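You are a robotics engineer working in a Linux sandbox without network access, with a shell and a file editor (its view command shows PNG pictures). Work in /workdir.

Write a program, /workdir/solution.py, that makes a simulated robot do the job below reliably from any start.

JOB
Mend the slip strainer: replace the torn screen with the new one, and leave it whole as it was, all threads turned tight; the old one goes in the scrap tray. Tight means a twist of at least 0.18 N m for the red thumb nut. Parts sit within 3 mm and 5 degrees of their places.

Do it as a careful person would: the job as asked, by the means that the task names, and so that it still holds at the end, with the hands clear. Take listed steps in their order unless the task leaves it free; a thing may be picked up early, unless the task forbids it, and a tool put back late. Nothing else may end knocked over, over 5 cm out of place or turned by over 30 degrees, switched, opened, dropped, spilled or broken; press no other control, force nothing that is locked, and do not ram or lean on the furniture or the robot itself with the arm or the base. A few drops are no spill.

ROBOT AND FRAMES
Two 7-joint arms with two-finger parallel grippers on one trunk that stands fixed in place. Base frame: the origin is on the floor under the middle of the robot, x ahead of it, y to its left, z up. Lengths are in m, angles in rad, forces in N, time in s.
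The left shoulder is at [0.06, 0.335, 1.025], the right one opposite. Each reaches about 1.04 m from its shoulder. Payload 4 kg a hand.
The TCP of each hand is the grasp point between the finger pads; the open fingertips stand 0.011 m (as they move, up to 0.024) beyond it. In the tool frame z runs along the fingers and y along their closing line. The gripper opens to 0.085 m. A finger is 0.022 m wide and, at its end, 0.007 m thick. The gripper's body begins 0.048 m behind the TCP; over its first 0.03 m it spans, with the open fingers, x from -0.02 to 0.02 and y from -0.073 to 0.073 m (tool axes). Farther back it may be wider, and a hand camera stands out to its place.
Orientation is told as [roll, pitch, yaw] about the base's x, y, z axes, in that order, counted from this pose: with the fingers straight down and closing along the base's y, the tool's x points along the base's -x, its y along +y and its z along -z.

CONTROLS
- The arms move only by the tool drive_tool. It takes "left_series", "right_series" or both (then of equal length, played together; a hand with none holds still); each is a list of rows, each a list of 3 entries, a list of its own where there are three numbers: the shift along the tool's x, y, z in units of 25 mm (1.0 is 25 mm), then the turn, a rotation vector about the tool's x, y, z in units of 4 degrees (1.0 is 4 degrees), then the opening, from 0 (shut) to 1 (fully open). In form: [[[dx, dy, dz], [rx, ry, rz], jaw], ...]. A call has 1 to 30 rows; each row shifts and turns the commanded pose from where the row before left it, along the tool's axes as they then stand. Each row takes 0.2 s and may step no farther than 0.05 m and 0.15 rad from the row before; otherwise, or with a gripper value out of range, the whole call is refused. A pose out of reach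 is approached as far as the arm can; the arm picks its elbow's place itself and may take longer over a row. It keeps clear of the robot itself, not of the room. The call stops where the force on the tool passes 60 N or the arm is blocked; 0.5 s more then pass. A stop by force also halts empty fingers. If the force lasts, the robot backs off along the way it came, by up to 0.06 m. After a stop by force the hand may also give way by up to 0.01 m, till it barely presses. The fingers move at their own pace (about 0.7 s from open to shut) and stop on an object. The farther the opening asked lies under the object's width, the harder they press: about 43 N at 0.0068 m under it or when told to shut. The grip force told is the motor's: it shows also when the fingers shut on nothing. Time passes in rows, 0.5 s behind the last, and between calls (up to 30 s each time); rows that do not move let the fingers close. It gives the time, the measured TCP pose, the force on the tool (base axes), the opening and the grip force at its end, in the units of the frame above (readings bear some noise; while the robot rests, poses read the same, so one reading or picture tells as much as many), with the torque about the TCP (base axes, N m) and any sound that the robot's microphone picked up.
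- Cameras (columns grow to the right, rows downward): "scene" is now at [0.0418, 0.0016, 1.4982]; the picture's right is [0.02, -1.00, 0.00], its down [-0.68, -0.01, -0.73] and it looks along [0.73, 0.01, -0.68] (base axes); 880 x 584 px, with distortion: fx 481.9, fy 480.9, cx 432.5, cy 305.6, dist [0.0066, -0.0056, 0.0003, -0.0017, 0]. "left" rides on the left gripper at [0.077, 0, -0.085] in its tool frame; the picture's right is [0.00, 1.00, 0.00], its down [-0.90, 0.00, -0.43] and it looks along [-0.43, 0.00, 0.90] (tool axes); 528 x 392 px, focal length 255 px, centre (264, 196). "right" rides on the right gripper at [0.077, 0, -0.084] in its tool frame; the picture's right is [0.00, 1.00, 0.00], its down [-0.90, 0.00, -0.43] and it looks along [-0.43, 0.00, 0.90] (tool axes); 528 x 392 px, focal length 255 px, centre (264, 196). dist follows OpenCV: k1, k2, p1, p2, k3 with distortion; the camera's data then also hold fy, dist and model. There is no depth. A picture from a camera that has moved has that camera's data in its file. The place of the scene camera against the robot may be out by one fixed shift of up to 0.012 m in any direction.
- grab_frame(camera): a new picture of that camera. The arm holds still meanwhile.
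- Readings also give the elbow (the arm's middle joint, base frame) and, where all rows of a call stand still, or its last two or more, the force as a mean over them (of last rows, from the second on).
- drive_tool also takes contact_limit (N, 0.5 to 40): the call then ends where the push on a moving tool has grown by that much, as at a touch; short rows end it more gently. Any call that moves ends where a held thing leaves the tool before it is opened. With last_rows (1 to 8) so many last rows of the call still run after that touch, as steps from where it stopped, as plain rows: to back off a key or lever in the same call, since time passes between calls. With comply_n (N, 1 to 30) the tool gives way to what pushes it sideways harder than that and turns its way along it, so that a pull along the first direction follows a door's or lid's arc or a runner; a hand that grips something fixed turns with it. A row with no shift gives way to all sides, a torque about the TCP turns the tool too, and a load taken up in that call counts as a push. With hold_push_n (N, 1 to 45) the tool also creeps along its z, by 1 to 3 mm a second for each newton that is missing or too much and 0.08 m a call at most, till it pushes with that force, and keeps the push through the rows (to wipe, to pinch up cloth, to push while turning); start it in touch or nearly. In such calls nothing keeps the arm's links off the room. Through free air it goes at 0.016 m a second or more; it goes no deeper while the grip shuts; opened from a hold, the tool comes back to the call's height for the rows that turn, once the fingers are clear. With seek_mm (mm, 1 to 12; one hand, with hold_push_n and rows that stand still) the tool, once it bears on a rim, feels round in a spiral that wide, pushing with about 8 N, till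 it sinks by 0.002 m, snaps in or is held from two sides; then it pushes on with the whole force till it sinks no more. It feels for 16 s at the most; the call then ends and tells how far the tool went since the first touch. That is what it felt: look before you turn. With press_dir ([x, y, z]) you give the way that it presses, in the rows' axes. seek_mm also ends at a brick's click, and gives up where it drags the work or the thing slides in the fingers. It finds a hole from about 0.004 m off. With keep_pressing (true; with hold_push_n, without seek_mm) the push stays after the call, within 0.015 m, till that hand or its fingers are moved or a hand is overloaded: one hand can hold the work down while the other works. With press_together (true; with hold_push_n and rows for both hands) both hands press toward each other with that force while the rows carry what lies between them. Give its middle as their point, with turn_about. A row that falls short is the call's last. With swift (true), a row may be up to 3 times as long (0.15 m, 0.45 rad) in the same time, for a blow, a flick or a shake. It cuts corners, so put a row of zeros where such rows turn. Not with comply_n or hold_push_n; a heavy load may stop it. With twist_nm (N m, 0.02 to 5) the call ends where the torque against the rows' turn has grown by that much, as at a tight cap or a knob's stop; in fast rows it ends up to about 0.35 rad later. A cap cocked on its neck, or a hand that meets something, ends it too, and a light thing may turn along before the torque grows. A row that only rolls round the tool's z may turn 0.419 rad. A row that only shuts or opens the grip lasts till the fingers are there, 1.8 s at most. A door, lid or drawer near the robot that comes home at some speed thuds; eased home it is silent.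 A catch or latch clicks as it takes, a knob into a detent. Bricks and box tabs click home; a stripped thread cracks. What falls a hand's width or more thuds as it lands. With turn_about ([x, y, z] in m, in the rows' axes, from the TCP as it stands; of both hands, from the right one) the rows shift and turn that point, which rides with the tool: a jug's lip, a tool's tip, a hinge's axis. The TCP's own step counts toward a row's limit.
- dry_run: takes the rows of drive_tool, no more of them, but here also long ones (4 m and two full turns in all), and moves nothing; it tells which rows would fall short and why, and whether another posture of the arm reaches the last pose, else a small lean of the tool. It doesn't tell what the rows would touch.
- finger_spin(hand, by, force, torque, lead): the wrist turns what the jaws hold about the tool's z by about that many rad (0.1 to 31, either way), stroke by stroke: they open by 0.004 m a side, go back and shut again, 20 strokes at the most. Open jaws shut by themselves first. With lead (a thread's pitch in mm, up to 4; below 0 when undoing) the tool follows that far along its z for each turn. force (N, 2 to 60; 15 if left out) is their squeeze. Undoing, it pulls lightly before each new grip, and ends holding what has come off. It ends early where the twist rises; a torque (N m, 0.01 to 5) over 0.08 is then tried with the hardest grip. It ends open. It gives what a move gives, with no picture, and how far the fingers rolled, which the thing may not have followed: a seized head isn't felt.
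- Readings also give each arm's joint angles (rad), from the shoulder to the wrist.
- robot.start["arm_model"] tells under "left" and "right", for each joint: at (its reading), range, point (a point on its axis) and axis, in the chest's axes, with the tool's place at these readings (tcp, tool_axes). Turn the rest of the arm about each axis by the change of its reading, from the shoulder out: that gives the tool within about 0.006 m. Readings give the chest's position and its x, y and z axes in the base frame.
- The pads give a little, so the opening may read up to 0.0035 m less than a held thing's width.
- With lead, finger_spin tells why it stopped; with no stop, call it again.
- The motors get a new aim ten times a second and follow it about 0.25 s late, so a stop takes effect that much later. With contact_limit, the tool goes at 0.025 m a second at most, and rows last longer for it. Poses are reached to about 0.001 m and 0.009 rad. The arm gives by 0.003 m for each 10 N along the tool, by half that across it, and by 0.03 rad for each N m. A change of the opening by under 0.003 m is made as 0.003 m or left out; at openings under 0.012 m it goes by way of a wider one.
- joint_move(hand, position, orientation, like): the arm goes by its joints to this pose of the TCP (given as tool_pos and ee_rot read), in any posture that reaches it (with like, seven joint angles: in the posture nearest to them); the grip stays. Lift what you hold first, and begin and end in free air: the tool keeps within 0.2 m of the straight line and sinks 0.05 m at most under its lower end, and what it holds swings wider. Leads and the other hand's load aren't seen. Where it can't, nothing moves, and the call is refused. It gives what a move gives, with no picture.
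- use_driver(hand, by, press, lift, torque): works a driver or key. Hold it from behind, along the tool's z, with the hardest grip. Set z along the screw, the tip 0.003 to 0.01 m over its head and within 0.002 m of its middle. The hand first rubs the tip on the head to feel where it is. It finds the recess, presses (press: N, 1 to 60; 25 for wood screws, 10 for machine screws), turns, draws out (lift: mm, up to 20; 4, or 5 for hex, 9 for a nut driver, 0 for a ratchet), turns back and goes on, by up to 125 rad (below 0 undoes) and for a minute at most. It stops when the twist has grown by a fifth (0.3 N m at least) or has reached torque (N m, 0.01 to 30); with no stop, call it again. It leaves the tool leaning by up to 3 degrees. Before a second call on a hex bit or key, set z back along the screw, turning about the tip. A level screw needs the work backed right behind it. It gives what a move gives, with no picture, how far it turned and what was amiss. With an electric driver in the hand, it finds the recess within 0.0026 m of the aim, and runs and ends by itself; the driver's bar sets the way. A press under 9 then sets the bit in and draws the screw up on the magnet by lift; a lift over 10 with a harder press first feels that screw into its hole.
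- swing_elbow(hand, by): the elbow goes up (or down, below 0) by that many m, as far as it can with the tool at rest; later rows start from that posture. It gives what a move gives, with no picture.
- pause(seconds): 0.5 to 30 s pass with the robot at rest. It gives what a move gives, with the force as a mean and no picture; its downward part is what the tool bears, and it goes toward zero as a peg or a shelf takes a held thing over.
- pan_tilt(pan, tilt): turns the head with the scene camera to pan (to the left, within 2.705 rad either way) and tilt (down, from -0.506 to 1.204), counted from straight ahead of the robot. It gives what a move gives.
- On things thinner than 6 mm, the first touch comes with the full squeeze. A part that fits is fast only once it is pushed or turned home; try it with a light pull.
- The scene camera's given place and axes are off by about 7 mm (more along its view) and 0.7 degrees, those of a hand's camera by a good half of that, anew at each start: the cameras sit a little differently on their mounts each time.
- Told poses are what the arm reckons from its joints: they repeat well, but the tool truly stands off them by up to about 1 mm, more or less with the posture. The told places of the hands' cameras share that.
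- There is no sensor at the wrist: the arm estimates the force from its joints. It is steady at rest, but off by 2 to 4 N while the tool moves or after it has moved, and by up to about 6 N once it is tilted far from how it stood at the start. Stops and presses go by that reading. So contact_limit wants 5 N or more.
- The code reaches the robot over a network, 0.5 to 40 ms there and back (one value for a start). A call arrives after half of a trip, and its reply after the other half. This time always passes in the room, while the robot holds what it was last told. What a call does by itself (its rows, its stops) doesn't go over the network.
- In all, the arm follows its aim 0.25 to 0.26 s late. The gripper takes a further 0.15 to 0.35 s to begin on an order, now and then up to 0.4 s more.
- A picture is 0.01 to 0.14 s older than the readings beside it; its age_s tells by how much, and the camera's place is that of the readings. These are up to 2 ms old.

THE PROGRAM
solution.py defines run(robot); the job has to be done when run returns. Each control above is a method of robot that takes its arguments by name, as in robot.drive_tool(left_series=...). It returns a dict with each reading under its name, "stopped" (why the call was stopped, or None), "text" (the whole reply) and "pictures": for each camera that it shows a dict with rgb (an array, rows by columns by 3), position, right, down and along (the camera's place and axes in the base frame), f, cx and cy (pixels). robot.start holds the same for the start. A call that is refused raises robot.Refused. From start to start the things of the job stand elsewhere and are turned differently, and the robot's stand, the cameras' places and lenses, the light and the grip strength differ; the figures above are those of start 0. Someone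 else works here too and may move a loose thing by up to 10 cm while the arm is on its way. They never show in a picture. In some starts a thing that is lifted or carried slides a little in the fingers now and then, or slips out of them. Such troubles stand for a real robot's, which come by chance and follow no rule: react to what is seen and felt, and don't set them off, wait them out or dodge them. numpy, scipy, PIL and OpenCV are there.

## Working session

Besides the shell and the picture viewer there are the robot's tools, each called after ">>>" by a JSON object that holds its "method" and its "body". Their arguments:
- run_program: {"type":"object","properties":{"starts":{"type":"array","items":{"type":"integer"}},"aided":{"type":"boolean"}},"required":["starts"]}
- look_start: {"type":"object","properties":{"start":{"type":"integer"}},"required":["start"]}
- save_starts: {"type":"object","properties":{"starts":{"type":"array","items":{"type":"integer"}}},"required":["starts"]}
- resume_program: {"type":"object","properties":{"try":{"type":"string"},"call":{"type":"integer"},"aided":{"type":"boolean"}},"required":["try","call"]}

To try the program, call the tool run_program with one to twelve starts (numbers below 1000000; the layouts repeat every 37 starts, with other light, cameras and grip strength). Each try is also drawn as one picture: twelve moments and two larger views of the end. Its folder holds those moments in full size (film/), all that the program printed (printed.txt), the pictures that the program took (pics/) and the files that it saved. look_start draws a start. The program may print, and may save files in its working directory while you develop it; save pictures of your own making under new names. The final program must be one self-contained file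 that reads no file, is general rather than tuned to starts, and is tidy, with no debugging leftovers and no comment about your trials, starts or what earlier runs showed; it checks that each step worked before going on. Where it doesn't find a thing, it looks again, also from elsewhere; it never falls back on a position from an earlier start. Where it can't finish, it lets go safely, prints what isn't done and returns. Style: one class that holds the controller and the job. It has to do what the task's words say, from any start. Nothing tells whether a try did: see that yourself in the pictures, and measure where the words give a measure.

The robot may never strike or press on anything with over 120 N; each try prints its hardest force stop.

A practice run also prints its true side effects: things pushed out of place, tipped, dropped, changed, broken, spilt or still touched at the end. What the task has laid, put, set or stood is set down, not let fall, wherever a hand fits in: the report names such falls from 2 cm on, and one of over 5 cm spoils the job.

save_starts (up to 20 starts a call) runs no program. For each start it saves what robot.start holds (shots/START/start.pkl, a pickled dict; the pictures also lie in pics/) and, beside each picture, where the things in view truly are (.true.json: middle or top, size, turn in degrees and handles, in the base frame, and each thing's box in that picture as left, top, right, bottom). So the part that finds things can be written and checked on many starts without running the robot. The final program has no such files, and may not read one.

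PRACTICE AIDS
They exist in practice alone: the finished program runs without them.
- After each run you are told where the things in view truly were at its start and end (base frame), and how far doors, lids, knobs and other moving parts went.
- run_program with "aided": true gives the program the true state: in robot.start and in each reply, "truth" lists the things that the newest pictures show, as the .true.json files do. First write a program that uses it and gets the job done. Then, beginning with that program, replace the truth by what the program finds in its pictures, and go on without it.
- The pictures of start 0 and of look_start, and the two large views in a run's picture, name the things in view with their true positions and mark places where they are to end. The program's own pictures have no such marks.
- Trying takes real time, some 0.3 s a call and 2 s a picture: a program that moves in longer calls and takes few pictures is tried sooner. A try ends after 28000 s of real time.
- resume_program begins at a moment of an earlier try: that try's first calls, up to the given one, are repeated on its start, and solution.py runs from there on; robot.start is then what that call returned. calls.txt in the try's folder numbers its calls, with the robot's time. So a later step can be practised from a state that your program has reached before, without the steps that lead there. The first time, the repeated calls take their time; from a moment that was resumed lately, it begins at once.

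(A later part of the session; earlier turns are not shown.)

```bash
cd /workdir; sed -n 420,800p w/main.py
```

```text
        plane = plane + np.stack([x * r2 * (k1 + k2 * r2) + 2 * p1 * x * y + p2 * (r2 + 2 * x * x),
                                  y * r2 * (k1 + k2 * r2) + 2 * p2 * x * y + p1 * (r2 + 2 * y * y)], -1)
    return plane * view.focal + view.centre


def sample(layer, pixels):
    grid = pixels.astype(np.float32).reshape(len(pixels), -1, 2)
    return cv2.remap(layer, grid, None, cv2.INTER_LINEAR).reshape(pixels.shape[:-1] + layer.shape[2:])


def silhouette(view, pose, corners):
    """Points along the silhouette of a convex solid, in its own frame, and their outward normals in the picture."""
    pixels = project(view, apply(pose, corners))
    first = cv2.convexHull(pixels.astype(np.float32), returnPoints=False).ravel()
    second = np.roll(first, -1)
    sides = pixels[second] - pixels[first]
    lengths = np.linalg.norm(sides, axis=1) + 1e-9
    ends = np.cumsum(lengths)
    count = int(np.clip(ends[-1] / 2, 16, 300))
    along = (np.arange(count) + 0.5) * ends[-1] / count
    side = np.searchsorted(ends, along)
    rest = ((ends[side] - along) / lengths[side])[:, None]
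    points = corners[first[side]] * rest + corners[second[side]] * (1 - rest)
    return points, sides[side][:, ::-1] * [1, -1] / lengths[side, None]


def outline(view, pose, item):
    """Points along a feature's outline and their normals, which point away from the material."""
    if item.facing * (pose[:3, 2] @ (view.pose - pose)[:3, 3]) < 0 or item.upright == (lean(pose) > 0.6):
        return (), ()
    if item.kind == 'solid':
        return silhouette(view, pose, np.vstack(item.loops))
    points, normals = [], []
    for loop, other in (item.loops, item.loops[::-1]):
        rim, outward = silhouette(view, pose, loop)
        window = project(view, apply(pose, other)).astype(np.float32)
        shows = [cv2.pointPolygonTest(window, tuple(pixel), False) > 0 for pixel in project(view, apply(pose, rim))]
        points.append(rim[shows])
        normals.append(-outward[shows])
    return np.vstack(points), np.vstack(normals)


def find_edges(view, pixels, normals, colour, span):
    """Along each normal, the offset of the likeliest edge of that colour within span pixels, and its weight."""
    offsets = np.arange(-span - 3, span + 3.1, 0.5)
    line = pixels[:, None] + offsets[:, None] * normals[:, None]
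    sideways = normals[:, None, ::-1] * [1, -1]
    profile = sum(sample(view.image, line + k * sideways) for k in (-1, 0, 1)) / 3

    def at(values, shift):
        return values[:, 6 + shift:len(offsets) - 6 + shift]

    slope = np.linalg.norm(profile[:, 2:] - profile[:, :-2], axis=2)
    before, here, after = (at(slope, k) for k in (-2, -1, 0))
    contrast = np.linalg.norm(at(profile, 3) - at(profile, -3), axis=2) / (np.linalg.norm(at(profile, 0), axis=2) + 60)
    weight = (here >= before) * (here > after) * ramp(contrast, 0.04, 0.14) * ramp(here, 3, 8)
    weight = weight * at(sample(view.clear, line), 0)
    if colour:
        evidence = sample(view.maps[colour], line)
        weight = weight * ramp(at(evidence, -3) + at(evidence, -5) - at(evidence, 3) - at(evidence, 5), 0.2, 1.2)
    sharpest = here / (cv2.dilate(here, np.ones((1, 11), np.uint8)) + 1e-6)
    row = np.arange(len(pixels))
    best = np.argmax(weight * sharpest * np.exp(-0.7 * (offsets[6:-6] / span) ** 2), axis=1)
    before, here, after = before[row, best], here[row, best], after[row, best]
    fraction = np.clip((after - before) / np.maximum(2 * (2 * here - before - after), 1e-6), -0.5, 0.5)
    return offsets[6 + best] + 0.5 * fraction, weight[row, best]


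def guess(part, pose, sigma, axes=np.eye(3)):
    """A pose to be refined; sigma bounds its three shifts and three turns in the given axes."""
    return Record(part=part, pose=pose, sigma=np.array(sigma, float), axes=axes)


def match_edges(views, guesses, poses, span):
    """Pairs the outline points that each view shows with edges in its picture."""
    matches = []
    for v, view in enumerate(views):
        for g, (item, pose) in enumerate(zip(guesses, poses)):
            for line in item.part.features:
                points, normals = outline(view, pose, line)
                if len(points) and (line.colour or span <= 4):
                    pixels = project(view, apply(pose, points))
                    shows = sample(view.clear, pixels) > 0.9
                    if shows.any():
                        points, normals, pixels = points[shows], normals[shows], pixels[shows]
                        offset, weight = find_edges(view, pixels, normals, line.colour, span)
                        matches.append(Record(view=v, guess=g, points=points, normals=normals, weight=weight,
                                              edge=pixels + offset[:, None] * normals))
    return matches


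def fit(views, guesses, spans=(8, 5, 3, 2, 2), mount_sigma=(0,) * 6):
    """Moves the guesses, and with mount_sigma the camera on its mount, until the outlines lie on the pictures'
    edges. Rates each guess and returns the camera's correction."""
    sigma = np.concatenate([item.sigma for item in guesses] + [mount_sigma])
    free = np.flatnonzero(sigma)
    starts, cameras = [item.pose for item in guesses], [view.pose for view in views]
    x = np.zeros(len(sigma))

    def placed(values):
        moves = values.reshape(-1, 6)
        correction = nudged(np.eye(4), moves[-1])
        return ([nudged(start, move, item.axes) for start, move, item in zip(starts, moves, guesses)],
                [camera @ correction for camera in cameras])

    def misses(values):
        poses, eyes = placed(values)
        return np.concatenate([((project(views[m.view], apply(poses[m.guess], m.points), eyes[m.view]) - m.edge)
                                * m.normals).sum(axis=1) for m in matches])

    for span in spans:
        matches = match_edges(views, guesses, placed(x)[0], span)
        if not matches:
            break
        weights = np.concatenate([m.weight for m in matches])
        base, miss = x.copy(), misses(x)
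        jacobian = np.stack([(misses(x + 1e-5 * np.eye(len(x))[k]) - miss) / 1e-5 * sigma[k] for k in free], axis=1)
        for scale in np.geomspace(span, max(span / 6, 0.4), 8):
            left = miss + jacobian @ ((x - base)[free] / sigma[free])
            trust = 0.3 * weights / (1 + (left / scale) ** 2) ** 2 / max(scale, 1)
            normal = jacobian.T @ (jacobian * trust[:, None]) + np.eye(len(free))
            x[free] -= sigma[free] * np.linalg.solve(normal, jacobian.T @ (trust * left) + x[free] / sigma[free])
        for view, eye in zip(views, placed(x)[1]):
            view.pose = eye
    for item, pose in zip(guesses, placed(x)[0]):
        item.pose = twin_nearest(pose, item.pose, item.part.symmetry)
        rate(views, item)
    return nudged(np.eye(4), x[-6:])


def rate(views, item):
    """Sets how well the pictures bear a guess out. Hidden stretches of outline count neither for nor against it."""
    found, total, denied = np.zeros(len(views)), np.full(len(views), 1e-6), 0.0
    for v, view in enumerate(views):
        for line in item.part.features:
            points, normals = outline(view, item.pose, line)
            if not len(points):
                continue
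            pixels = project(view, apply(item.pose, points))
            hit, any_edge = (weight * (np.abs(offset) < 1.3) for offset, weight in
                             (find_edges(view, pixels, normals, colour, 2) for colour in (line.colour, None)))
            found[v] += hit.sum()
            total[v] += len(points)
            if line.colour not in (None, 'darker'):
                against = np.maximum(sample(view.maps['table'], pixels - 2.5 * normals),
                                     0.5 * (1 - any_edge) * sample(view.maps[line.colour], pixels + 2.5 * normals))
                denied += ((1 - hit) * against * sample(view.clear, pixels)).sum()
    item.seen, item.shares = found.sum() / total.sum(), found / total
    item.agreement = found.sum() / (found.sum() + denied + 1)
    item.merit = item.seen * item.agreement ** 2
    item.good = found.sum() > 14 and item.seen > item.part.least[0] and item.agreement > item.part.least[1]


def brass_on_top(views, item):
    """Whether a nut's brass collar shows on the side where, by this guess, its top would be."""
    def brass(view, radius):
        pixels = project(view, apply(item.pose, circle(radius, 0.011, 16)))
        return sample(np.maximum(view.maps['yellow'], view.maps['wood']) * view.clear, pixels).mean()

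    def shows_top(view):
        return item.pose[:3, 2] @ (view.pose - item.pose)[:3, 3] > -0.2 * distance(view.pose, item.pose)

    return any((brass(view, 0.003) + brass(view, 0.006)) / 2 - brass(view, 0.014) > 0.22
               for view, share in zip(views, item.shares) if share > 0.3 and shows_top(view))


def scan(view, part, poses, shifts, step, count=4):
    """The few best of all these poses, each moved by each shift, by the colours on either side of their outlines."""
    peaks = []
    for pose in poses:
        score = np.zeros(len(shifts))
        lines = [line for line in part.features if line.colour not in (None, 'darker')]
        outlines = [outline(view, pose, line) for line in lines]
        thin = max(sum(len(points) for points, _ in outlines) // 70, 1)
        for line, (points, normals) in zip(lines, outlines):
            if len(points):
                points, across = apply(pose, points[::thin]), step * normals[::thin] @ view.pose[:3, :2].T
                for block_start in range(0, len(shifts), 5000):
                    batch = slice(block_start, block_start + 5000)
                    inner, outer = (project(view, shifts[batch, None] + points + k * across) for k in (-1, 1))
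                    contrast = sample(view.maps[line.colour], inner) - sample(view.maps[line.colour], outer)
                    score[batch] += (contrast * sample(view.clear, inner) * sample(view.clear, outer)).sum(axis=1)
        score *= thin / max(sum(len(points) for points, _ in outlines), 1)
        for _ in range(count):
            best = np.argmax(score)
            peaks.append((score[best], shifted(pose, shifts[best])))
            score[np.linalg.norm(shifts - shifts[best], axis=1) < 0.02] = -1
    chosen = []
    for score, pose in sorted(peaks, key=lambda peak: -peak[0]):
        if score > 0.08 and len(chosen) < count and all(distance(pose, other) > 0.015 or turn(pose, other) > 0.2
                                                        for other in chosen):
            chosen.append(pose)
    return chosen


def tumble(views, part, middle, extent):
    """The likeliest poses of a part that lies any way up within the extent around the middle, best first.
    Random poses climb toward the part's colours in all views at once."""
    random, corners = np.random.default_rng(0), body_points(part)[::3]
    turns = Rotation.random(20000, random_state=random)
    places = middle + random.uniform(-extent, extent, (len(turns), 3)) * [1, 1, 0.6]
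    for scale in np.geomspace(1, 0.1, 12):
        axes = turns.as_matrix()
        places[:, 2] = np.maximum(places[:, 2], TABLE - (axes[:, 2] @ corners.T).min(axis=1))
        score = np.zeros(len(places))
        for colour, points, weight in part.marks:
            placed = places[:, None] + points @ axes.transpose(0, 2, 1)
            for view in views:
                blur = 0.008 * scale * view.focal[0] / np.linalg.norm(view.pose[:3, 3] - middle)
                layer = cv2.GaussianBlur(view.maps[colour] * view.clear, (0, 0), blur)
                score += weight * sample(layer, project(view, placed)).mean(axis=1)
        order = np.argsort(-score)
        niches = np.round(np.c_[places / 0.025, axes[:, :, 2] / 0.6][order])
        best = order[np.sort(np.unique(niches, axis=0, return_index=True)[1])[:1000]]
        crowd = np.tril(np.linalg.norm(places[best, None] - places[best], axis=2) < 0.03).sum(axis=1)
        poses = [np.vstack([np.c_[axes[k], places[k]], [0, 0, 0, 1]]) for k in best[crowd <= 6][:14]]
        parents = np.repeat(best[crowd <= 25][:200], 30)
        noise = scale * random.normal(size=(len(parents), 6)) * (np.arange(len(parents)) % 30 / 29)[:, None]
        places = places[parents] + 0.015 * noise[:, :3]
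        turns = turns[parents] * Rotation.from_rotvec(0.6 * noise[:, 3:])
    return poses


def best_fit(views, guesses, spans):
    """The best borne out of these rival guesses, or None. The first one wins a close contest."""
    for item in guesses:
        fit(views, [item], spans)
    best = max(guesses, key=lambda item: item.merit * (1.15 if item is guesses[0] else 1), default=None)
    return best if best and best.good else None


def likeliest(fits):
    return max(filter(None, fits), key=lambda item: item.merit, default=None)


def cell_of(points):
    index = np.round((points[..., :2] - CELLS[0, 0]) / CELL).astype(int)
    return tuple(np.moveaxis(np.clip(index, 0, np.array(CELLS.shape[:2]) - 1), -1, 0))


def footprint(corners):
    mask = np.zeros(CELLS.shape[:2], np.uint8)
    cv2.fillConvexPoly(mask, cv2.convexHull(np.stack(cell_of(corners)[::-1], axis=1).astype(np.int32)), 1)
    return mask


def widened(layer, radius):
    size = 2 * round(radius / CELL) + 1
    return cv2.dilate(layer, cv2.getStructuringElement(cv2.MORPH_ELLIPSE, (size, size)))


class StrainerRepair:
    """The controller and the job. InterruptedError ends one step, RuntimeError the whole job."""

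    def __init__(self, robot):
        self.robot = robot
        self.state = dict(robot.start)
        self.opening = {hand: FULL_OPENING for hand in SIDES}
        self.mounts = {camera: np.eye(4) for camera in MOUNT_SIGMA}
        self.hand = None
        self.load, self.hold = None, None
        self.tried = []
        self.ceiling = np.full(CELLS.shape[:2], TALLEST_STRANGER, np.float32)
        self.stand, self.tray, self.bridge = make_stand(), make_tray(), make_bridge()
        self.torn, self.new = make_screen('torn screen', 'yellow'), make_screen('new screen', 'green')
        self.nuts = [make_nut('first thumb nut'), make_nut('second thumb nut')]
        self.parts = [self.stand, self.tray, self.bridge, self.torn, self.new] + self.nuts
        self.torn.seat = self.new.seat = frame(SCREEN_SEAT * UP)
        self.bridge.seat = frame(BRIDGE_SEAT * UP)
        for nut, x in zip(self.nuts, (-STUD_SPAN, STUD_SPAN)):
            nut.seat = frame([x, 0, NUT_SEAT])
        self.mounted = [self.torn, self.bridge] + self.nuts

    # The job

    def run(self):
        try:
            self.survey()
            for _ in range(2):
                self.work()
                self.inspect()
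                if not self.undone():
                    print('The strainer is mended and the torn screen lies in the scrap tray.')
                    break
            else:
                raise RuntimeError('the parts do not stay in their places')
        except (RuntimeError, InterruptedError, self.robot.Refused) as trouble:
            print(f'Stopped: {trouble}. Not done: {"; ".join(self.undone() or ["the final check"])}.')
        self.withdraw()

    def undone(self):
        """The parts of the job that are still open, in words."""
        scrapped = self.torn not in self.mounted and self.has_arrived(self.torn, 'tray')
        fitted = self.new in self.mounted
        checks = [('torn screen into the scrap tray', scrapped), ('new screen into the strainer', fitted),
                  ('brush bridge back on', fitted and self.bridge in self.mounted)]
        return [task for task, done in checks + [(f'{nut.name} tight', nut.tight) for nut in self.nuts] if not done]

    def work(self):
        """Takes step after step until none is left. After a mishap the part is first looked for anew."""
        lost = None
        for _ in range(MOST_STEPS):
            try:
                if lost:
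                    self.find(lost)
                step, lost = self.next_step(), None
                if step is None:
                    return
                self.advance(*step)
            except InterruptedError as trouble:
                print(f'Trying again: {trouble}.')
                lost = lost or (None if self.load else step[0])
        raise RuntimeError('too many steps have failed')

    def next_step(self):
        """The part that is due as things stand, and whether it goes to its 'seat', the 'tray' or the 'table'.
        The strainer is opened, topmost part first, while the torn screen or a fallen nut is in it."""
        if self.load:
            return self.load, 'table'
        fallen_in = any(np.linalg.norm((nut.pose - self.stand.pose)[:2, 3]) < 0.05 for nut in self.nuts)
        covers = [part for part in self.nuts + [self.bridge] if not self.has_arrived(part, 'table')]
        if covers and (fallen_in or self.torn in self.mounted):
            return max(covers, key=lambda part: part.pose[2, 3]), 'table'
        if not self.has_arrived(self.torn, 'tray'):
            return self.torn, 'tray'
        for part in [self.new, self.bridge] + self.nuts[::-1]:
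            if part not in self.mounted or (part in self.nuts and not part.tight):
                return part, 'seat'
        return None

    def advance(self, part, destination):
        """Takes one step with a part toward its destination. A nut that binds on its way down comes off again."""
        if part in self.nuts and part in self.mounted:
            if destination == 'seat' and self.run_down(part):
                part.tight = self.tighten(part)
                return
            self.unscrew(part)
            destination = 'table'
        elif part is not self.load:
            destination = self.pick(part, destination)
        if self.place(part, destination) == 'seat' and self.has_arrived(part, 'seat'):
            self.mounted.append(part)

    def survey(self):
        """Finds the parts, calibrates the three cameras on the strainer and maps the table."""
        for hand in SIDES:
            self.use(hand)
            self.unwind_shoulder()
        self.park()
        strainer = assembly(self.stand, self.mounted)
        for pan, tilt in ((0.08, 0.82), (-0.3, 0.82), (0.45, 0.82), (0.08, 0.6)):
            self.call('pan_tilt', pan=pan, tilt=tilt)
            overview = self.look('scene')
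            if found := self.search([overview], strainer, frame([0.68, 0.05, TABLE]), (0.24, 0.45)):
                break
        else:
            raise RuntimeError('the strainer is nowhere to be seen')
        self.move_stand(found.pose)
        views = [view for hand in SIDES for view in self.calibrate(hand, strainer)]
        self.align(overview)
        for view in views + [overview]:
            self.chart(view)
        for part in (self.tray, self.new):
            if found := self.search([overview], part, frame([0.7, 0, TABLE + part.foot]), (0.26, 0.55)):
                part.pose = found.pose
            else:
                self.find(part)
        for part in self.parts:
            self.ceiling[widened(footprint(apply(part.pose, np.vstack(part.solids))), 0.015) > 0] = 0

    def inspect(self):
        """Looks the tray and the finished strainer over."""
        for part in [self.torn, self.tray] + self.mounted:
            if not self.look_at(part):
                self.find(part)
        for part in self.mounted:
            if distance(part.pose, self.stand.pose @ part.seat) > 0.004:
                raise RuntimeError(f'the {part.name} is not in its place')

    def withdraw(self):
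        """Sets down whatever is still held, on a bare spot or else where it is, and takes the hand away."""
```

```bash
cd /workdir; sed -n 800,1180p w/main.py
```

```text
        """Sets down whatever is still held, on a bare spot or else where it is, and takes the hand away."""
        def let_go():
            self.move(at_height(self.tool(), TABLE), pace=0.005, contact_limit=6)
            self.release(self.load)

        for action in (lambda: self.load and self.place(self.load, 'table'), lambda: self.load and let_go(), self.park):
            try:
                action()
            except (RuntimeError, InterruptedError, self.robot.Refused) as trouble:
                print(f'While withdrawing: {trouble}.')

    # Threads

    def unscrew(self, nut):
        """Spins the nut up its stud until it comes off in the fingers."""
        nut.tight = False
        for _ in range(6):
            self.straddle(nut)
            if 'come off' in self.spin(-1, 30, LOOSENING_TORQUE)[0]:
                self.grip(0.0)
                self.take_over(nut, FINGERS_DOWN @ frame(-0.019 * UP))
                return
        raise InterruptedError(f'the {nut.name} does not come off')

    def run_down(self, nut):
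        """Spins the nut down lightly until it binds. Returns whether it then lies on the bridge."""
        bound = False
        for _ in range(7):
            self.straddle(nut)
            if bound:
                return nut.pose[2, 3] < TABLE + NUT_SEAT + 0.002
            bound = 'twist' in self.spin(1, 25, RUNNING_TORQUE)[0]
        return False

    def tighten(self, nut):
        """Turns the nut on until a fresh grip meets the tightening torque at once. Returns whether it did."""
        for turns in range(5):
            stop, rolled = self.spin(1, 25, TIGHTENING_TORQUE)
            self.straddle(nut)
            if turns and 'torque asked' in stop and rolled < 1.0:
                return nut.pose[2, 3] < TABLE + NUT_SEAT + 0.002
        return False

    def spinning_pose(self, nut):
        """The hand upright over the nut's stud, its fingertips just short of the nut's underside."""
        seat = apply(self.stand.pose, nut.seat[:3, 3])
        place = np.array([*(seat[:2] + nut.pose[:2, 3]) / 2, np.clip(nut.pose[2, 3], seat[2], seat[2] + 0.01) + 0.018])
        return hand_pose(place, middle_yaw(self.hand, place))

    def straddle(self, nut):
        """Centres the open fingers of the nearer hand on a nut that is on its stud, with the wrist unwound."""
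        for _ in range(5):
            self.use(self.nearer_hand(nut.pose[:3, 3], 0.01))
            goal = self.spinning_pose(nut)
            around = distance(goal, self.tool()) < 0.008
            if around:
                self.opening[self.hand] = nut.opening
                self.move(goal, unwind=True)
            else:
                self.travel(shifted(goal, nut.hover * UP), nut.opening)
            self.sight_on_stud(nut)
            if distance(goal, self.spinning_pose(nut)) < (0.006 if around else 0.02):
                goal = self.spinning_pose(nut)
                self.move(at_height(goal, self.tool()[2, 3]), exact=True)
                self.lower(goal)
                if around:
                    return
        raise InterruptedError(f'the {nut.name} does not stay where it was seen')

    def sight_on_stud(self, nut):
        """Measures where the stand is and how high the nut stands on its stud."""
        view = self.look()
        self.track_stand([view])
        seat = self.stand.pose @ nut.seat
        found = best_fit([view], [guess(nut, seat @ frame(z * UP, yaw), [0.0007, 0.0007, 0.004, 0, 0, 0.3])
                                  for z in (0.001, 0.006) for yaw in steps(np.pi / 12, np.pi / 12)], (6, 4, 3, 2))
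        if not found:
            raise InterruptedError(f'the {nut.name} is not on its stud')
        nut.pose = found.pose

    def spin(self, sense, force, torque):
        """One run of strokes on a nut; returns why it stopped and how far the fingers rolled."""
        reply = self.call('finger_spin', hand=self.hand, by=31 * sense, force=force, torque=torque,
                          lead=THREAD_PITCH_MM * sense)
        self.opening[self.hand] = self.width()
        rolled = reply['text'].partition('fingers rolled:')[2].split()
        return reply['stopped'] or '', abs(float(rolled[0])) if rolled else 0.0

    # Picking and placing

    def has_arrived(self, part, destination):
        if destination == 'table':
            return abs(part.pose[2, 3] - TABLE - part.foot) < 0.003 and lean(part.pose) < 0.1
        if destination == 'tray':
            return np.abs(apply(np.linalg.inv(self.tray.pose), part.pose[:3, 3])).max() < 0.035
        seat = self.seat(part)
        askew = abs(wrap(2 * (heading(part.pose) - heading(seat)))) / 2 if part is self.bridge else 0
        gap, tilt = (0.0045, 0.1) if part in self.nuts else (0.003, 0.04)
        return distance(part.pose, seat) < gap and lean(part.pose) < tilt and askew < 0.04

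    def pick(self, part, destination):
        """Grasps a part so that it can go on to its destination, else to the table. Returns which of the two."""
        for _ in range(5):
            plan = self.plan(part, destination) or self.plan(part, 'table') or self.plan_righting(part)
            if not plan:
                raise InterruptedError(f'no hand can take the {part.name} where it lies')
            self.use(plan.hand)
            if self.close_in(part, plan.grasp):
                self.grip(0.0)
                self.take_over(part, np.linalg.inv(self.tool()) @ part.pose)
                return plan.destination
        raise InterruptedError(f'the {part.name} does not stay where it was seen')

    def grips(self, part):
        return part.width[0] < self.width() < part.width[1]

    def take_over(self, part, hold):
        """Makes the part the hand's load, provided that the fingers have shut on it."""
        if not self.grips(part):
            self.release(part)
            raise InterruptedError(f'the fingers missed the {part.name}')
        if part in self.mounted:
            self.mounted.remove(part)
        self.load, self.hold, self.tried = part, hold, []

    def release(self, part):
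        self.load = None
        self.grip(part.opening)
        self.move(backed(self.tool(), part.hover), pace=0.01)

    def close_in(self, part, grasp):
        """Comes down to the grasp in stages, looking at each. False if the part turns out to lie elsewhere."""
        planned = part.pose
        self.tried.append(planned @ grasp)
        self.travel(backed(planned @ grasp, part.hover + 0.06), part.opening)
        for height in (part.hover, 0.0, None):
            before = part.pose
            if not self.track(part, self.look()):
                raise InterruptedError(f'the {part.name} is not where it was')
            if distance(part.pose, planned) > 0.02 or turn(part.pose, planned) > 0.45:
                return False
            if height is None:
                return distance(part.pose, before) < 0.004
            self.lower(backed(part.pose @ grasp, part.hover))
            if not height:
                self.lower(part.pose @ grasp)

    def place(self, part, destination):
        """Carries the held part to its destination, or to the table if it can't go there as it is held,
        sets it down by touch and looks where it has ended up. Returns where it went."""
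        self.move(shifted(self.tool(), min(part.entry + 0.005, part.lift) * UP), pace=0.006)
        self.watch_load()
        for attempt in range(6):
            goal = self.choose_goal(part, destination) if attempt < 3 else None
            if goal is None:
                destination, goal = 'table', self.choose_goal(part, 'table')
            if goal is None:
                self.hand_over(part)
            elif self.set_down(part, destination, goal):
                break
        else:
            raise RuntimeError(f'the {part.name} cannot be set down')
        self.release(part)
        view = self.look()
        if destination == 'seat':
            self.track_stand([view])
        if not self.track(part, view):
            raise InterruptedError(f'the {part.name} is not where it was set down')
        return destination

    def hand_over(self, part):
        """Rights a part that is held the wrong way up: the other hand takes it by its top, above the table."""
        giver, side = self.hand, SIDES[self.hand]
        taker = next(hand for hand in SIDES if hand != giver)
        self.travel(hand_pose(MEETING, middle_yaw(giver, MEETING)))
        self.watch_load()
        first = np.linalg.inv(self.hold)
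        grasp = second_grasp(part, first)[1]
        slant = np.arccos(np.clip(first[:3, 2] @ grasp[:3, 2], -1, 1)) / 2
        if slant < 0.65:
            return
        inward = [[0, k * np.sin(slant), -np.cos(slant)] for k in (-side, side)]
        shown = frame(MEETING)
        shown[:3, :3] = Rotation.align_vectors(inward + [UP], [first[:3, 2], grasp[:3, 2], first[:3, 0]],
                                               [1, 1, 0.05])[0].as_matrix()
        self.swing(shown @ first)
        self.watch_load()
        self.hand, self.load, keeper = taker, None, giver
        try:
            self.grip(part.opening)
            self.swing(backed(part.pose @ grasp, 0.12, part.pose[:3, 2]))
            for gap in (part.hover, 0.0):
                self.lower(backed(part.pose @ grasp, gap, part.pose[:3, 2]))
            self.grip(0.0)
            if self.grips(part):
                self.hand, self.hold, keeper = giver, np.linalg.inv(self.tool()) @ part.pose, taker
        finally:
            try:
                self.grip(part.opening)
                self.move(self.tool() @ frame(-0.1 * UP), pace=0.01)
                self.swing(waiting_pose(self.hand))
            finally:
                self.hand, self.load = keeper, part
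            self.swing(hand_pose(MEETING, middle_yaw(keeper, MEETING)))
        self.watch_load()

    def set_down(self, part, destination, goal):
        """Lowers the held part onto the goal. False, with the part lifted again, if it doesn't get there."""
        base = {'seat': self.stand, 'tray': self.tray, 'table': Record(pose=np.eye(4))}[destination]
        relative = np.linalg.inv(base.pose) @ goal
        entry = part.entry if destination == 'seat' else 0.012

        def aim(height):
            return shifted(base.pose @ relative, height * UP) @ np.linalg.inv(self.hold)

        self.carry(aim(max(entry, 0.025)))
        views, touches = [], 0
        for _ in range(4):
            before = aim(entry)
            views.append(self.watch_load())
            if destination == 'seat':
                self.track_stand(views)
            elif destination == 'tray':
                self.track(self.tray, views[-1])
            if distance(before, aim(entry)) > 0.02 or turn(before, aim(entry)) > 0.15:
                return False
            if touches > 1 or distance(self.tool(), aim(entry)) < (0.001 if destination == 'seat' else 0.004):
                break
            self.move(at_height(aim(entry), max(self.tool()[2, 3], aim(entry)[2, 3])), pace=0.01)
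            touches += not self.lower(aim(entry), strict=False)
        if distance(self.tool(), aim(entry)) < 0.004:
            self.move(aim(entry), exact=True)
            if self.touch_down(aim(-0.008), goal, destination == 'seat'):
                return True
        self.tried.append(aim(0.0))
        self.move(shifted(self.tool(), entry * UP), pace=0.006)
        self.watch_load()
        return False

    def touch_down(self, limit, goal, snug):
        """Sinks toward the limit until the load bears; a snug fit is felt for. Returns whether it is at the goal."""
        def is_down():
            self.watch_load()
            return self.load.pose[2, 3] < goal[2, 3] + (0.0028 if snug else 0.01)

        self.move(limit, pace=0.0015, contact_limit=6)
        if is_down():
            return True
        if snug:
            self.drive([self.row()] * 3, hold_push_n=8, seek_mm=3, press_dir=(-self.tool()[2, :3]).tolist())
        return snug and is_down()

    # Planning

    def seat(self, part):
        """Where the part is let go on the stand; a nut then still has its thread to run down."""
        return shifted(self.stand.pose @ part.seat, NUT_LEAD_IN * UP * (part in self.nuts))

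    def goals(self, part, destination):
        """The poses in which the part may be set down, each with a cost."""
        if destination == 'table':
            return self.free_spots(part)
        if part is self.bridge:
            return [(0.0, self.seat(part)), (6.0, self.seat(part) @ frame(yaw=np.pi))]
        middle = self.seat(part) if destination == 'seat' else shifted(self.tray.pose, (TRAY_FLOOR + part.foot) * UP)
        return [(0.0, middle @ frame(yaw=angle)) for angle in np.arange(24) * np.pi / 12]

    def free_spots(self, part):
        """Bare places on the table with room around them, a short clear way from the part and from its seat,
        well inside the table's edge and out of the later steps' way."""
        taken = [(other, other.pose) for other in self.parts if other is not part]
        if part in self.nuts and self.torn in self.mounted and (later := self.plan(self.bridge, 'table')):
            taken.append((self.bridge, later.goal))
        free = self.bare_table().astype(np.uint8)
        inside = cv2.distanceTransform(footprint(CELLS[free > 0]), cv2.DIST_L2, 5) * CELL
        for other, pose in taken:
            free[widened(footprint(apply(pose, np.vstack(other.solids))), 0.005) > 0] = 0
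        room = cv2.distanceTransform(free, cv2.DIST_L2, 5) * CELL
        places = CELLS[::2, ::2][room[::2, ::2] > 0.015]
        home, size = self.seat(part)[:3, 3], np.abs(body_points(part)[:, :2]).max()
        hands = [self.nearer_hand(home)] if part in self.nuts else SIDES
        reach = np.min([np.linalg.norm(places - shoulder(hand)[:2], axis=1) for hand in hands], axis=0)
        base = 30 * np.maximum(reach - 0.66, 0) + 300 * np.maximum(0.13 + size / 4 - inside[cell_of(places)], 0) ** 2
        pitfalls = widened(self.strangers(), 0.02 + size / 2) | footprint(apply(self.stand.pose, circle(0.06, 0)))
        if part in self.nuts:
            pitfalls |= footprint(apply(self.tray.pose, self.tray.solids[0]))
        for end in (home[:2], part.pose[:2, 3]):
            way = end + np.linspace(0, 1, 12)[:, None, None] * (places - end)
            base += 8 * np.linalg.norm(places - end, axis=1) + 4 * pitfalls[cell_of(way)].mean(axis=0)
        if part is not self.new and self.new not in self.mounted:
            base += 30 * np.maximum(0.15 - np.linalg.norm(places - self.new.pose[:2, 3], axis=1), 0)
        spots = []
        for yaw in np.arange(24) * np.pi / 12:
            edge = apply(frame(yaw=yaw), body_points(part))[:, :2]
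            gap = room[cell_of(places[:, None] + edge)].min(axis=1)
            cost = base + 80 * np.maximum(0.05 - gap, 0) + 1500 * np.maximum(0.018 - gap, 0)
            for _ in range(min(20, len(places))):
                best = np.argmin(cost)
                spots.append((cost[best], frame([*places[best], TABLE + part.foot], yaw)))
                cost[np.linalg.norm(places - places[best], axis=1) < 0.04] = np.inf
        return sorted(spots, key=lambda spot: spot[0])

    def ways_to_take(self, part):
        """The cost, hand and grasp of each way to take the part as it lies, cheapest first."""
        terrain, points = self.terrain(part), gripper_points(part.opening)
        ways = []
        for cost, grasp in grasps(part, part.pose[2, :3]):
            tool = part.pose @ grasp
            cost += self.futility(tool, 0.01, 0.2)
            for hand in SIDES:
                effort = self.strain(hand, tool, part.lift, terrain, points) + 0.5 * (hand != self.hand)
                ways.append((cost + effort, hand, grasp))
        return sorted((way for way in ways if way[0] < HOPELESS), key=lambda way: way[0])

    def plan(self, part, destination):
        """The cheapest hand, grasp and goal for taking the part from where it lies to the destination, or None."""
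        goals, terrain, points = self.goals(part, destination), self.terrain(part), gripper_points(part.opening)
        best, least = None, HOPELESS
        for cost, hand, grasp in self.ways_to_take(part):
            for extra, goal in goals if lean(grasp @ FINGERS_DOWN) < STEEPEST_HAND else ():
                if cost + extra < least:
                    total = cost + extra + self.strain(hand, goal @ grasp, part.lift, terrain, points)
                    if total < least:
                        best, least = Record(hand=hand, grasp=grasp, goal=goal, destination=destination), total
        return best

    def plan_righting(self, part):
        """The cheapest hand and grasp for a fallen part, or None. One that is far from upright needs both hands."""
        plans = []
        for cost, hand, grasp in self.ways_to_take(part)[:12]:
            both = lean(grasp @ FINGERS_DOWN) > EASY_TILT + SELF_RIGHTING
            cost += second_grasp(part, grasp)[0] if both else 3
            plans.append(Record(cost=cost, hand=hand, grasp=grasp, destination='table'))
        return min(plans, key=lambda plan: plan.cost, default=None)

    def nearer_hand(self, place, loyalty=0.0):
        """The hand whose shoulder is nearer to the place; the working hand keeps the job if within loyalty."""
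        return min(SIDES, key=lambda hand: np.linalg.norm(place - shoulder(hand)) - loyalty * (hand == self.hand))

    def choose_goal(self, part, destination):
        """The best pose in which to set the part down as it is held now, or None.
        On the table it may lean as far as it still falls upright."""
        terrain, points, grasp = self.terrain(part), gripper_points(part.opening), np.linalg.inv(self.hold)
        goals, excess = self.goals(part, destination), lean(grasp @ FINGERS_DOWN) - EASY_TILT
        if destination == 'table' and 0 < excess < SELF_RIGHTING + 0.05:
            axis = np.cross(UP, grasp[:3, 2])
            leaning = nudged(np.eye(4), np.r_[0, 0, 0, axis * excess / np.linalg.norm(axis)])
            goals = [(extra, shifted(goal @ leaning, -clearance(part, goal @ leaning) * UP)) for extra, goal in goals]
        cost, goal = min(((extra + self.strain(self.hand, goal @ grasp, part.lift, terrain, points)
                           + self.futility(goal @ grasp, 0.04, 0.8) + 1.2 * turn(goal, part.pose), goal)
                          for extra, goal in goals), key=lambda choice: choice[0], default=(HOPELESS, None))
        return goal if cost < HOPELESS else None

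    def futility(self, tool, gap, angle):
        """The cost of a hand pose for being within that gap and angle of poses that were tried in vain."""
        return 4 * sum(distance(tool, earlier) < gap and turn(tool, earlier) < angle for earlier in self.tried)

    @staticmethod
    def strain(hand, tool, lift, terrain, points):
        """What speaks against a hand pose: reach, wrist travel, lean and nearness to other things."""
        if not is_workable(hand, tool, lift) or (placed := apply(tool, points))[:, 2].min() < TABLE - 0.003:
            return HOPELESS
        stretch = max(np.linalg.norm(wrist_offset(hand, pose)) for pose in (tool, shifted(tool, lift * UP)))
        wind, tilt = wrist_wind(hand, tool), lean(tool @ FINGERS_DOWN)
        close, near = (np.clip(layer[cell_of(placed)] - placed[:, 2], 0, 0.03) for layer in terrain)
        return (100 * max(stretch - EASY_REACH, 0) + 0.3 * wind ** 2 + 3 * tilt ** 2 + 2 * tilt
                + min(1000 * close.max(), 8) + 18 * close.sum() / (close.sum() + 0.7) + 60 * near.max())

    # The map of the table

    def chart(self, view):
        """Enters what a view shows of bare table, and how high things can be where it shows none."""
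        table = cv2.medianBlur(view.maps['table'], 5) * view.clear
        table = cv2.erode(table, np.ones((3, 3), np.uint8))
        for height in np.arange(0, TALLEST_STRANGER, 0.01):
            free = sample(table, project(view, np.dstack([CELLS, np.full(CELLS.shape[:2], TABLE + height)]))) > 0.5
            self.ceiling[free] = np.minimum(self.ceiling[free], height)

    def bare_table(self):
        """The one connected area that was seen to be table."""
        bare = (self.ceiling == 0).astype(np.uint8)
```

```bash
cd /workdir; sed -n 1180,1550p w/main.py
```

```text
        bare = (self.ceiling == 0).astype(np.uint8)
        for operation in (cv2.MORPH_CLOSE, cv2.MORPH_OPEN):
            bare = cv2.morphologyEx(bare, operation, np.ones((3, 3), np.uint8))
        patches = cv2.connectedComponents(bare, connectivity=4)[1]
        return patches == 1 + np.argmax(np.bincount(patches.ravel(), minlength=2)[1:])

    def strangers(self):
        """Where things stand on the table that are no part of the job."""
        bare = self.bare_table()
        strange = cv2.erode(footprint(CELLS[bare]), np.ones((5, 5), np.uint8)) & (self.ceiling > 0) & ~bare
        return cv2.morphologyEx(strange, cv2.MORPH_OPEN, np.ones((2, 2), np.uint8))

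    def terrain(self, without):
        """The height of everything but one part over each cell, with a narrow and with a wide margin."""
        if not self.bare_table().any():
            return [np.full(self.ceiling.shape, TABLE + 0.16)] * 2
        heights = TABLE + self.strangers() * np.maximum(self.ceiling, LOWEST_STRANGER)
        for part in self.parts:
            if part is not without and part.pose is not None:
                for corners in (apply(part.pose, solid) for solid in part.solids):
                    heights = np.maximum(heights, footprint(corners) * np.float32(corners[:, 2].max()))
        return widened(heights, 0.005), widened(heights, 0.02)

    # Seeing

    def look(self, camera=None):
        camera = camera or self.hand
        picture = self.call('grab_frame', camera=camera)['pictures'][camera]
        fingers = [apply(self.tool(), solid) for solid in finger_solids(self.width())] if camera in SIDES else ()
        return masked(make_view(picture, self.mounts[camera]), fingers)

    def calibrate(self, hand, strainer):
        """Views the strainer from several sides and solves for its pose and the hand camera's mount together.
        If the views do not agree, it takes new ones from further up."""
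        self.use(hand)
        for height in (0.22, 0.26, 0.3):
            views = []
            for wind, rise, pitch in ((1.5, 0.0, 0.0), (-0.3, 0.03, 0.35), (-1.2, -0.01, 0.0), (-2.4, 0.0, -0.25)):
                place = self.stand.pose[:3, 3] + (height + rise) * UP
                lookout = hand_pose(place, middle_yaw(hand, place) + SIDES[hand] * wind, pitch)
                self.move(within_reach(hand, lookout, 0.715), unwind=True)
                views.append(self.look())
            found = likeliest(self.search([view], strainer, self.stand.pose, (0.14, 0.14)) for view in views)
            whole = guess(strainer, (found or self.stand).pose, [0.02, 0.02, 0, 0, 0, 0.1])
            mount = fit(views, [whole], (16, 12, 8, 6, 4), MOUNT_SIGMA[hand])
            pieces = [guess(part, whole.pose @ (np.eye(4) if part is self.stand else part.seat),
                            [0.002, 0.002, 0, 0, 0, 0.02]) for part in (self.stand, self.torn, self.bridge)]
            mount = mount @ fit(views, pieces, (5, 4, 3, 2, 2), MOUNT_SIGMA[hand])
            if all(piece.good and piece.agreement > 0.85 for piece in pieces[:2]):
                self.mounts[hand] = mount
                self.move_stand(pieces[0].pose)
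                return views
        raise RuntimeError(f'the {hand} hand does not see the strainer clearly')

    def align(self, overview):
        """Corrects the scene camera so that it sees the strainer where the hands saw it."""
        strainer = assembly(self.stand, self.mounted)
        found = self.search([overview], strainer, self.stand.pose, (0.06, 0.06))
        if found:
            before = overview.pose
            overview.pose = shifted(before, (self.stand.pose - found.pose)[:3, 3])
            fit([overview], [guess(strainer, self.stand.pose, [0] * 6)], (3, 2, 2), MOUNT_SIGMA['scene'])
            self.mounts['scene'] = np.linalg.inv(before) @ overview.pose

    def search(self, views, part, around, extent):
        """The best fit of the part, resting like that pose within the extent around it, or None."""
        views = self.without_lookalikes(views, part)
        step = np.clip(4 * distance(views[-1].pose, around) / views[-1].focal[0], 0.003, 0.007)
        shifts = np.stack(np.meshgrid(steps(extent[0], step), steps(extent[1], step), [0.0]), -1).reshape(-1, 3)
        yaws = steps(part.symmetry / 2, np.pi / 12 if part in self.nuts else np.pi / 36)[:-1] if part.symmetry else [0]
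        turned = [around @ frame(yaw=yaw) for yaw in yaws]
        poses = [pose for view in views for pose in scan(view, part, turned, shifts, step)]
        return best_fit(views, [guess(part, pose, [0.01, 0.01, 0, 0, 0, 0.15]) for pose in poses], (10, 6, 4, 3, 2, 2))

    def standing(self, part, place, yaw=0.0):
        """The part's pose when it stands upright at that place: on the table, in the tray or on the stand's plate."""
        def over(base, *half_sizes):
            return (np.abs(apply(np.linalg.inv(base.pose), [*place, TABLE])[:2]) < half_sizes).all()

        if part in self.nuts and over(self.stand, 0.104, 0.064):
            return frame([*place, TABLE + PLATE_TOP + part.foot], yaw)
        in_tray = part is not self.tray and over(self.tray, 0.08, 0.08)
        return frame([*place, TABLE + TRAY_FLOOR * in_tray + part.foot], yaw)

    def without_lookalikes(self, views, part):
        """The views in which to seek a part: for a nut, the other red things are blanked out."""
        others = [other for other in self.nuts + [self.tray] if part in self.nuts and other is not part]
        return [masked(view, [apply(other.pose, np.vstack(other.solids)) for other in others]) for view in views]

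    def move_stand(self, pose):
        """Takes over a new pose of the stand for it and for what is mounted on it."""
        for part in self.mounted:
            part.pose = pose @ (part.seat if part.pose is None else np.linalg.inv(self.stand.pose) @ part.pose)
        self.stand.pose = pose

    def track_stand(self, views):
        """Refines the stand's pose, and seeks it further off if these views speak against it."""
        found = guess(self.stand, self.stand.pose, [0.002, 0.002, 0, 0, 0, 0.01])
        fit(views, [found], (6, 4, 3, 2, 2))
        if found.agreement < 0.85:
            other = self.search(views[-1:], self.stand, self.stand.pose, (0.13, 0.13))
            if other and other.merit > 1.3 * found.merit:
                found = other
        if found.good:
            self.move_stand(twin_nearest(found.pose, self.stand.pose, np.pi))
        return found.good

    def track(self, part, view):
        """Finds the part in a view, at or near where it was. Returns whether it is there."""
        if part is self.stand or part in self.mounted:
            seen = self.track_stand([view])
            if part is self.stand:
                return seen
        level = self.standing(part, part.pose[:2, 3], heading(part.pose))
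        if distance(part.pose, level) < 0.004 and lean(part.pose) < 0.1:
            rivals = [best_fit([view], [guess(part, level, [0.005, 0.005, 0, 0, 0, 0.1])], (8, 5, 3, 2, 2)),
                      self.search([view], part, level, (0.13, 0.13))]
        else:
            poses = [part.pose]
            if part.seat is not None and distance(part.pose, self.seat(part)) < 0.05:
                poses.append(twin_nearest(self.seat(part), part.pose, 0.0 if part in self.nuts else part.symmetry))
            sigma = [0.003, 0.003, 0.003, 0.03, 0.03, 0.1]
            rivals = [best_fit([view], [guess(part, pose, sigma) for pose in poses], (8, 5, 3, 2, 2))]
        found = likeliest(rivals)
        if found:
            self.note(part, twin_nearest(found.pose, part.pose, part.symmetry))
        return found is not None

    def note(self, part, pose):
        """Takes over a part's measured pose. What was measured near the table, with nothing else about, lies on it."""
        gap = clearance(part, pose)
        alone = self.terrain(part)[0][cell_of(apply(pose, body_points(part)))].max() < TABLE + 0.001
        part.pose = shifted(pose, -gap * UP * (gap < (0.01 if alone else 0.003)))
        if part in self.mounted and distance(part.pose, self.seat(part)) > 0.02:
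            self.mounted.remove(part)
            part.tight = False

    def view_of(self, place, gap, wind=0.0, pitch=0.35):
        """The nearer hand's view of a place from that gap, the hand turned by wind from its outward pose."""
        self.use(self.nearer_hand(place, 0.08))
        aimed = hand_pose(place, azimuth(self.hand, place) + np.pi + wind, pitch)
        self.travel(within_reach(self.hand, aimed @ frame([0.33 * gap - 0.077, 0, 0.085 - 0.94 * gap]), 0.715),
                    FULL_OPENING)
        return self.look()

    def look_at(self, part):
        """Tracks a part in a hand's view from above. Returns whether it is there."""
        return self.track(part, self.view_of(part.pose[:3, 3], 0.25))

    def examine(self, part, place, gap, extent):
        """Views a place from three sides and fits the part within the extent around it, whichever way up it lies.
        Returns whether it is there."""
        views = [self.view_of(place, gap, *slant) for slant in ((1.4, -0.1), (-1.4, -0.1), (0.0, 0.35))]
        self.track_stand(views)
        found = self.recognise(views, part, place, extent)
        if found:
            self.note(part, found.pose)
        return found is not None

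    def recognise(self, views, part, place, extent):
        """The best fit of a part that stands or lies within the extent around the place, or None."""
        def fitted(poses):
            guesses = [guess(part, pose, [0.005] * 3 + [0.15] * 3) for pose in poses]
            best_fit(views, guesses, (8, 6, 4, 3, 2, 2))
            return sorted(guesses, key=lambda item: -item.merit)

        views = self.without_lookalikes(views, part)
        known = [part.pose] if part.pose is not None and np.linalg.norm(part.pose[:3, 3] - place) < 0.01 else []
        fallen = fitted(known + tumble(views, part, place, extent)) if part.marks else []
        if part in self.nuts:
            turns = [frame(yaw=np.pi / 8)] + [frame(0.0054 * UP, yaw, roll=np.pi) for yaw in (0, np.pi / 8)]
            fallen += fitted([item.pose @ other for item in fallen[:3] for other in turns])
        overhang = 0.015 if part is self.bridge else 0.006
        rivals = [(item.merit, item) for item in fallen if item.good and clearance(part, item.pose) > -overhang]
        for roll in (0, np.pi) if part in self.nuts else (0,):
            if level := self.search(views, part, self.standing(part, place[:2]) @ frame(roll=roll), (extent, extent)):
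                rivals.append((1.15 * level.merit, level))
        return max((rival for rival in rivals if rival[1].shares.max() > 1.85 * part.least[0]
                    and not (part in self.nuts and brass_on_top(views, rival[1]))),
                   key=lambda rival: rival[0], default=(0, None))[1]

    def find(self, part):
        """Looks for a part around where it was last, then all over the table, and then at it from close by."""
        places = [(x, y) for y in (0.05, -0.2, 0.3, -0.42, 0.52) for x in (0.6, 0.8)]
        if part.pose is not None:
            places = [part.pose[:2, 3]] + sorted(places, key=lambda place: np.linalg.norm(place - part.pose[:2, 3]))
        for place in places:
            if self.examine(part, np.array([*place, TABLE + 0.04]), 0.34, 0.17):
                if self.examine(part, part.pose[:3, 3], 0.18 + np.abs(body_points(part)).max(), 0.03):
                    return
        raise RuntimeError(f'the {part.name} is nowhere to be seen')

    def watch_load(self):
        """Measures how the held part lies in the fingers now, and returns the view."""
        part, tool = self.load, self.tool()
        view = self.look()
        sigma = [0.005, 0.001, 0.005, 0.03, 0.15, 0.3 if part in self.nuts else 0.05]
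        expected = tool @ self.hold
        pads = tool @ frame([0, 0, 0.012])
        swings = [pads @ frame(pitch=angle) @ np.linalg.inv(pads) @ expected for angle in steps(0.8, 0.08)]
        slides = np.stack(np.meshgrid(steps(0.015, 0.003), [0.0], steps(0.015, 0.003)), -1).reshape(-1, 3)
        poses = [expected] + scan(view, part, swings, slides @ tool[:3, :3].T, 0.002)
        stayed, slid = (best_fit([view], [guess(part, pose, sigma, tool[:3, :3]) for pose in rivals], spans)
                        for rivals, spans in (([expected], (3, 2, 2)), (poses, (14, 10, 7, 5, 3, 2, 2))))
        found = slid if slid and (not stayed or slid.merit > 1.2 * stayed.merit) else stayed
        if found:
            self.hold = np.linalg.inv(tool) @ twin_nearest(found.pose, expected, part.symmetry)
        part.pose = tool @ self.hold
        return view

    # Moving

    def call(self, control, **arguments):
        reply = getattr(self.robot, control)(**arguments)
        self.state.update(reply)
        return reply

    def tool(self):
        roll, pitch, yaw = self.state[f'{self.hand}_ee_rot']
        return frame(self.state[f'{self.hand}_tool_pos'], yaw, pitch, roll) @ FINGERS_DOWN

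    def width(self):
        return max(self.state[f'{self.hand}_grip_width'], 0.0)

    def winding(self):
        return self.state[f'{self.hand}_joint angles'][6]

    def row(self, step=np.eye(4)):
        """A row for drive_tool that makes this step in the tool's frame, at the opening last asked for."""
        shift, degrees = step[:3, 3], Rotation.from_matrix(step[:3, :3]).as_rotvec(degrees=True)
        return [(shift / 0.025).tolist(), (degrees / 4).tolist(), min(self.opening[self.hand] / FULL_OPENING, 1.0)]

    def use(self, hand):
        """Makes this the working hand; the other one waits out of the way."""
        if self.hand not in (None, hand):
            self.park()
        self.hand = hand

    def park(self):
        self.travel(waiting_pose(self.hand))

    def unwind_shoulder(self):
        """Changes from a posture with the shoulder turned round backward, in which it would soon reach its end."""
        joints, place, angles = (list(self.state[f'{self.hand}_{key}'])
                                 for key in ('joint angles', 'tool_pos', 'ee_rot'))
        if joints[1] < 0:
            with suppress(self.robot.Refused):
                self.call('joint_move', hand=self.hand, position=place, orientation=angles,
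                          like=[0, 0.3, 0, 1.5, 0, 1.5, joints[6]])

    def drive(self, rows, **options):
        """Plays the rows and returns why they stopped early, if they did. Notices the loss of a held part."""
        stop = None
        for first in range(0, len(rows), 30):
            stop = self.call('drive_tool', **{f'{self.hand}_series': rows[first:first + 30]}, **options)['stopped']
            if self.load and self.width() < self.load.width[0]:
                part, self.load = self.load, None
                part.pose = self.tool() @ self.hold
                raise InterruptedError(f'the {part.name} slipped out of the fingers')
            if stop:
                break
        return stop

    def grip(self, opening):
        self.opening[self.hand] = opening
        self.drive([self.row()] * 5)

    def path(self, start, goal, pace, unwind):
        """Poses from the start straight to the goal. With unwind, the wrist goes round the way its range allows."""
        hand = self.hand
        first = hand_angles(start, middle_yaw(hand, start[:3, 3]) - SIDES[hand] * self.winding())
        last = hand_angles(goal, middle_yaw(hand, goal[:3, 3]) if unwind else first[0])
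        count = int(np.ceil(max(distance(start, goal) / pace, np.linalg.norm(last - first) / min(5 * pace, 0.13), 1)))
        poses = [start]
        for k in np.arange(1, count + 1) / count:
            place, angles = start[:3, 3] + (goal - start)[:3, 3] * k, first + (last - first) * k
            pose = within_reach(hand, hand_pose(place, *angles))
            shares = np.linspace(1, 0, int(distance(poses[-1], pose) / 0.04) + 2)[1:]
            poses += [shifted(pose, share * (poses[-1] - pose)[:3, 3]) for share in shares]
        return poses

    def move(self, goal, pace=0.025, unwind=False, exact=False, **options):
        """Moves straight to the goal, by pace a row. With options it returns the stop; else it makes sure to arrive."""
        goal = within_reach(self.hand, goal)
        for attempt in range(4):
            poses = self.path(self.tool(), goal, pace, unwind and not attempt)
            rows = [self.row(np.linalg.inv(before) @ after) for before, after in pairwise(poses)]
            if options:
                return self.drive(rows, **options)
            stop = self.drive(rows + [self.row()] * 2)
            if stop and 'left the tool' not in stop:
                raise InterruptedError(f'the {self.hand} hand was stopped on its way')
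            miss, twist = distance(self.tool(), goal), turn(self.tool(), goal)
            if (miss < 0.0007 and twist < 0.006) or (miss < 0.004 and twist < 0.03 and (attempt or not exact)):
                return None
            if miss > 0.004 and np.linalg.norm(self.state[f'{self.hand}_ft_force']) > 15:
                break
        raise InterruptedError(f'the {self.hand} hand does not reach its goal')

    def lower(self, goal, strict=True):
        """Goes down to the goal gently and returns whether it got there.
        At a touch it stops and, if strict, backs off and gives the attempt up."""
        start = self.tool()
        if distance(start, goal) > 0.002 and self.move(goal, pace=0.005, contact_limit=8):
            if distance(self.tool(), goal) > 0.003:
                if not strict:
                    return False
                self.move(start, pace=0.01)
                raise InterruptedError(f'the {self.hand} hand met something on its way down')
        self.move(goal, exact=True)
        return True

    def wind_to(self, angle):
        """Rolls the hand about its own axis until the last joint stands at that angle."""
        roll = SIDES[self.hand] * (angle - self.winding())
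        count = int(abs(roll) / 0.15) + 1
        self.drive([self.row(frame(yaw=roll / count))] * count + [self.row()] * 2)

    def swing(self, goal):
        """Goes to a very differently tilted pose in free air; the last joint is centred while the hand tilts."""
        self.wind_to(0.0)
        tilted = within_reach(self.hand, goal @ frame(yaw=heading(np.linalg.inv(goal) @ self.tool())), EASY_REACH)
        self.move(tilted)
        self.wind_to(wrap(self.winding() + SIDES[self.hand] * heading(np.linalg.inv(tilted) @ goal)))

    def carry(self, goal):
        """Takes the load to the goal. A nut is turned at the lower end of the way, where it would not fall far."""
        low, high = sorted((self.tool(), goal), key=lambda pose: pose[2, 3])
        turning = shifted(high, (low - high)[:3, 3])
        if self.load in self.nuts and turn(low, high) > 0.6 and is_workable(self.hand, turning, 0.1):
            self.travel(turning)
        self.travel(goal)

    def travel(self, goal, opening=None):
        """Goes to the goal, or as near above it as is safe, in level legs that clear everything. A load is kept low."""
        heights, gripper = self.terrain(self.load)[1], gripper_points(max(opening or 0, self.width()))

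        def safe_height(pose):
            load = [apply(self.hold, body_points(self.load))] if self.load else []
            placed = apply(pose, np.vstack([gripper] + load))
            return pose[2, 3] + (heights[cell_of(placed)] - placed[:, 2]).max() + 0.015

        def climb(pose, level):
            if self.load and level < self.tool()[2, 3] - 0.01:
                self.watch_load()
            level = max(level, safe_height(pose))
            if abs(level - self.tool()[2, 3]) > 0.003:
                self.move(at_height(pose, level), pace=0.015)

        way = self.path(self.tool(), goal, 0.02, True)
        needs = np.array([safe_height(pose) for pose in way])
        needs[[0, -1]] = np.maximum(needs[[0, -1]], [way[0][2, 3], goal[2, 3]])
        cuts = [0, len(way) - 1]
        for level in np.arange(needs.min() + 0.015, needs.max() - 0.03, 0.02) if self.load else ():
            for k in np.clip(np.flatnonzero(needs > level)[[0, -1]] + [-1, 1], 0, len(way) - 1):
                if all(np.linalg.norm((way[k] - way[cut])[:2, 3]) > 0.045 for cut in cuts):
                    cuts.append(k)
        for first, last in pairwise(sorted(cuts)):
            climb(self.tool(), needs[first:last + 1].max())
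            self.opening[self.hand] = opening or self.opening[self.hand]
            self.move(at_height(way[last], self.tool()[2, 3]), unwind=True)
        climb(goal, goal[2, 3])


def run(robot):
    StrainerRepair(robot).run()
```

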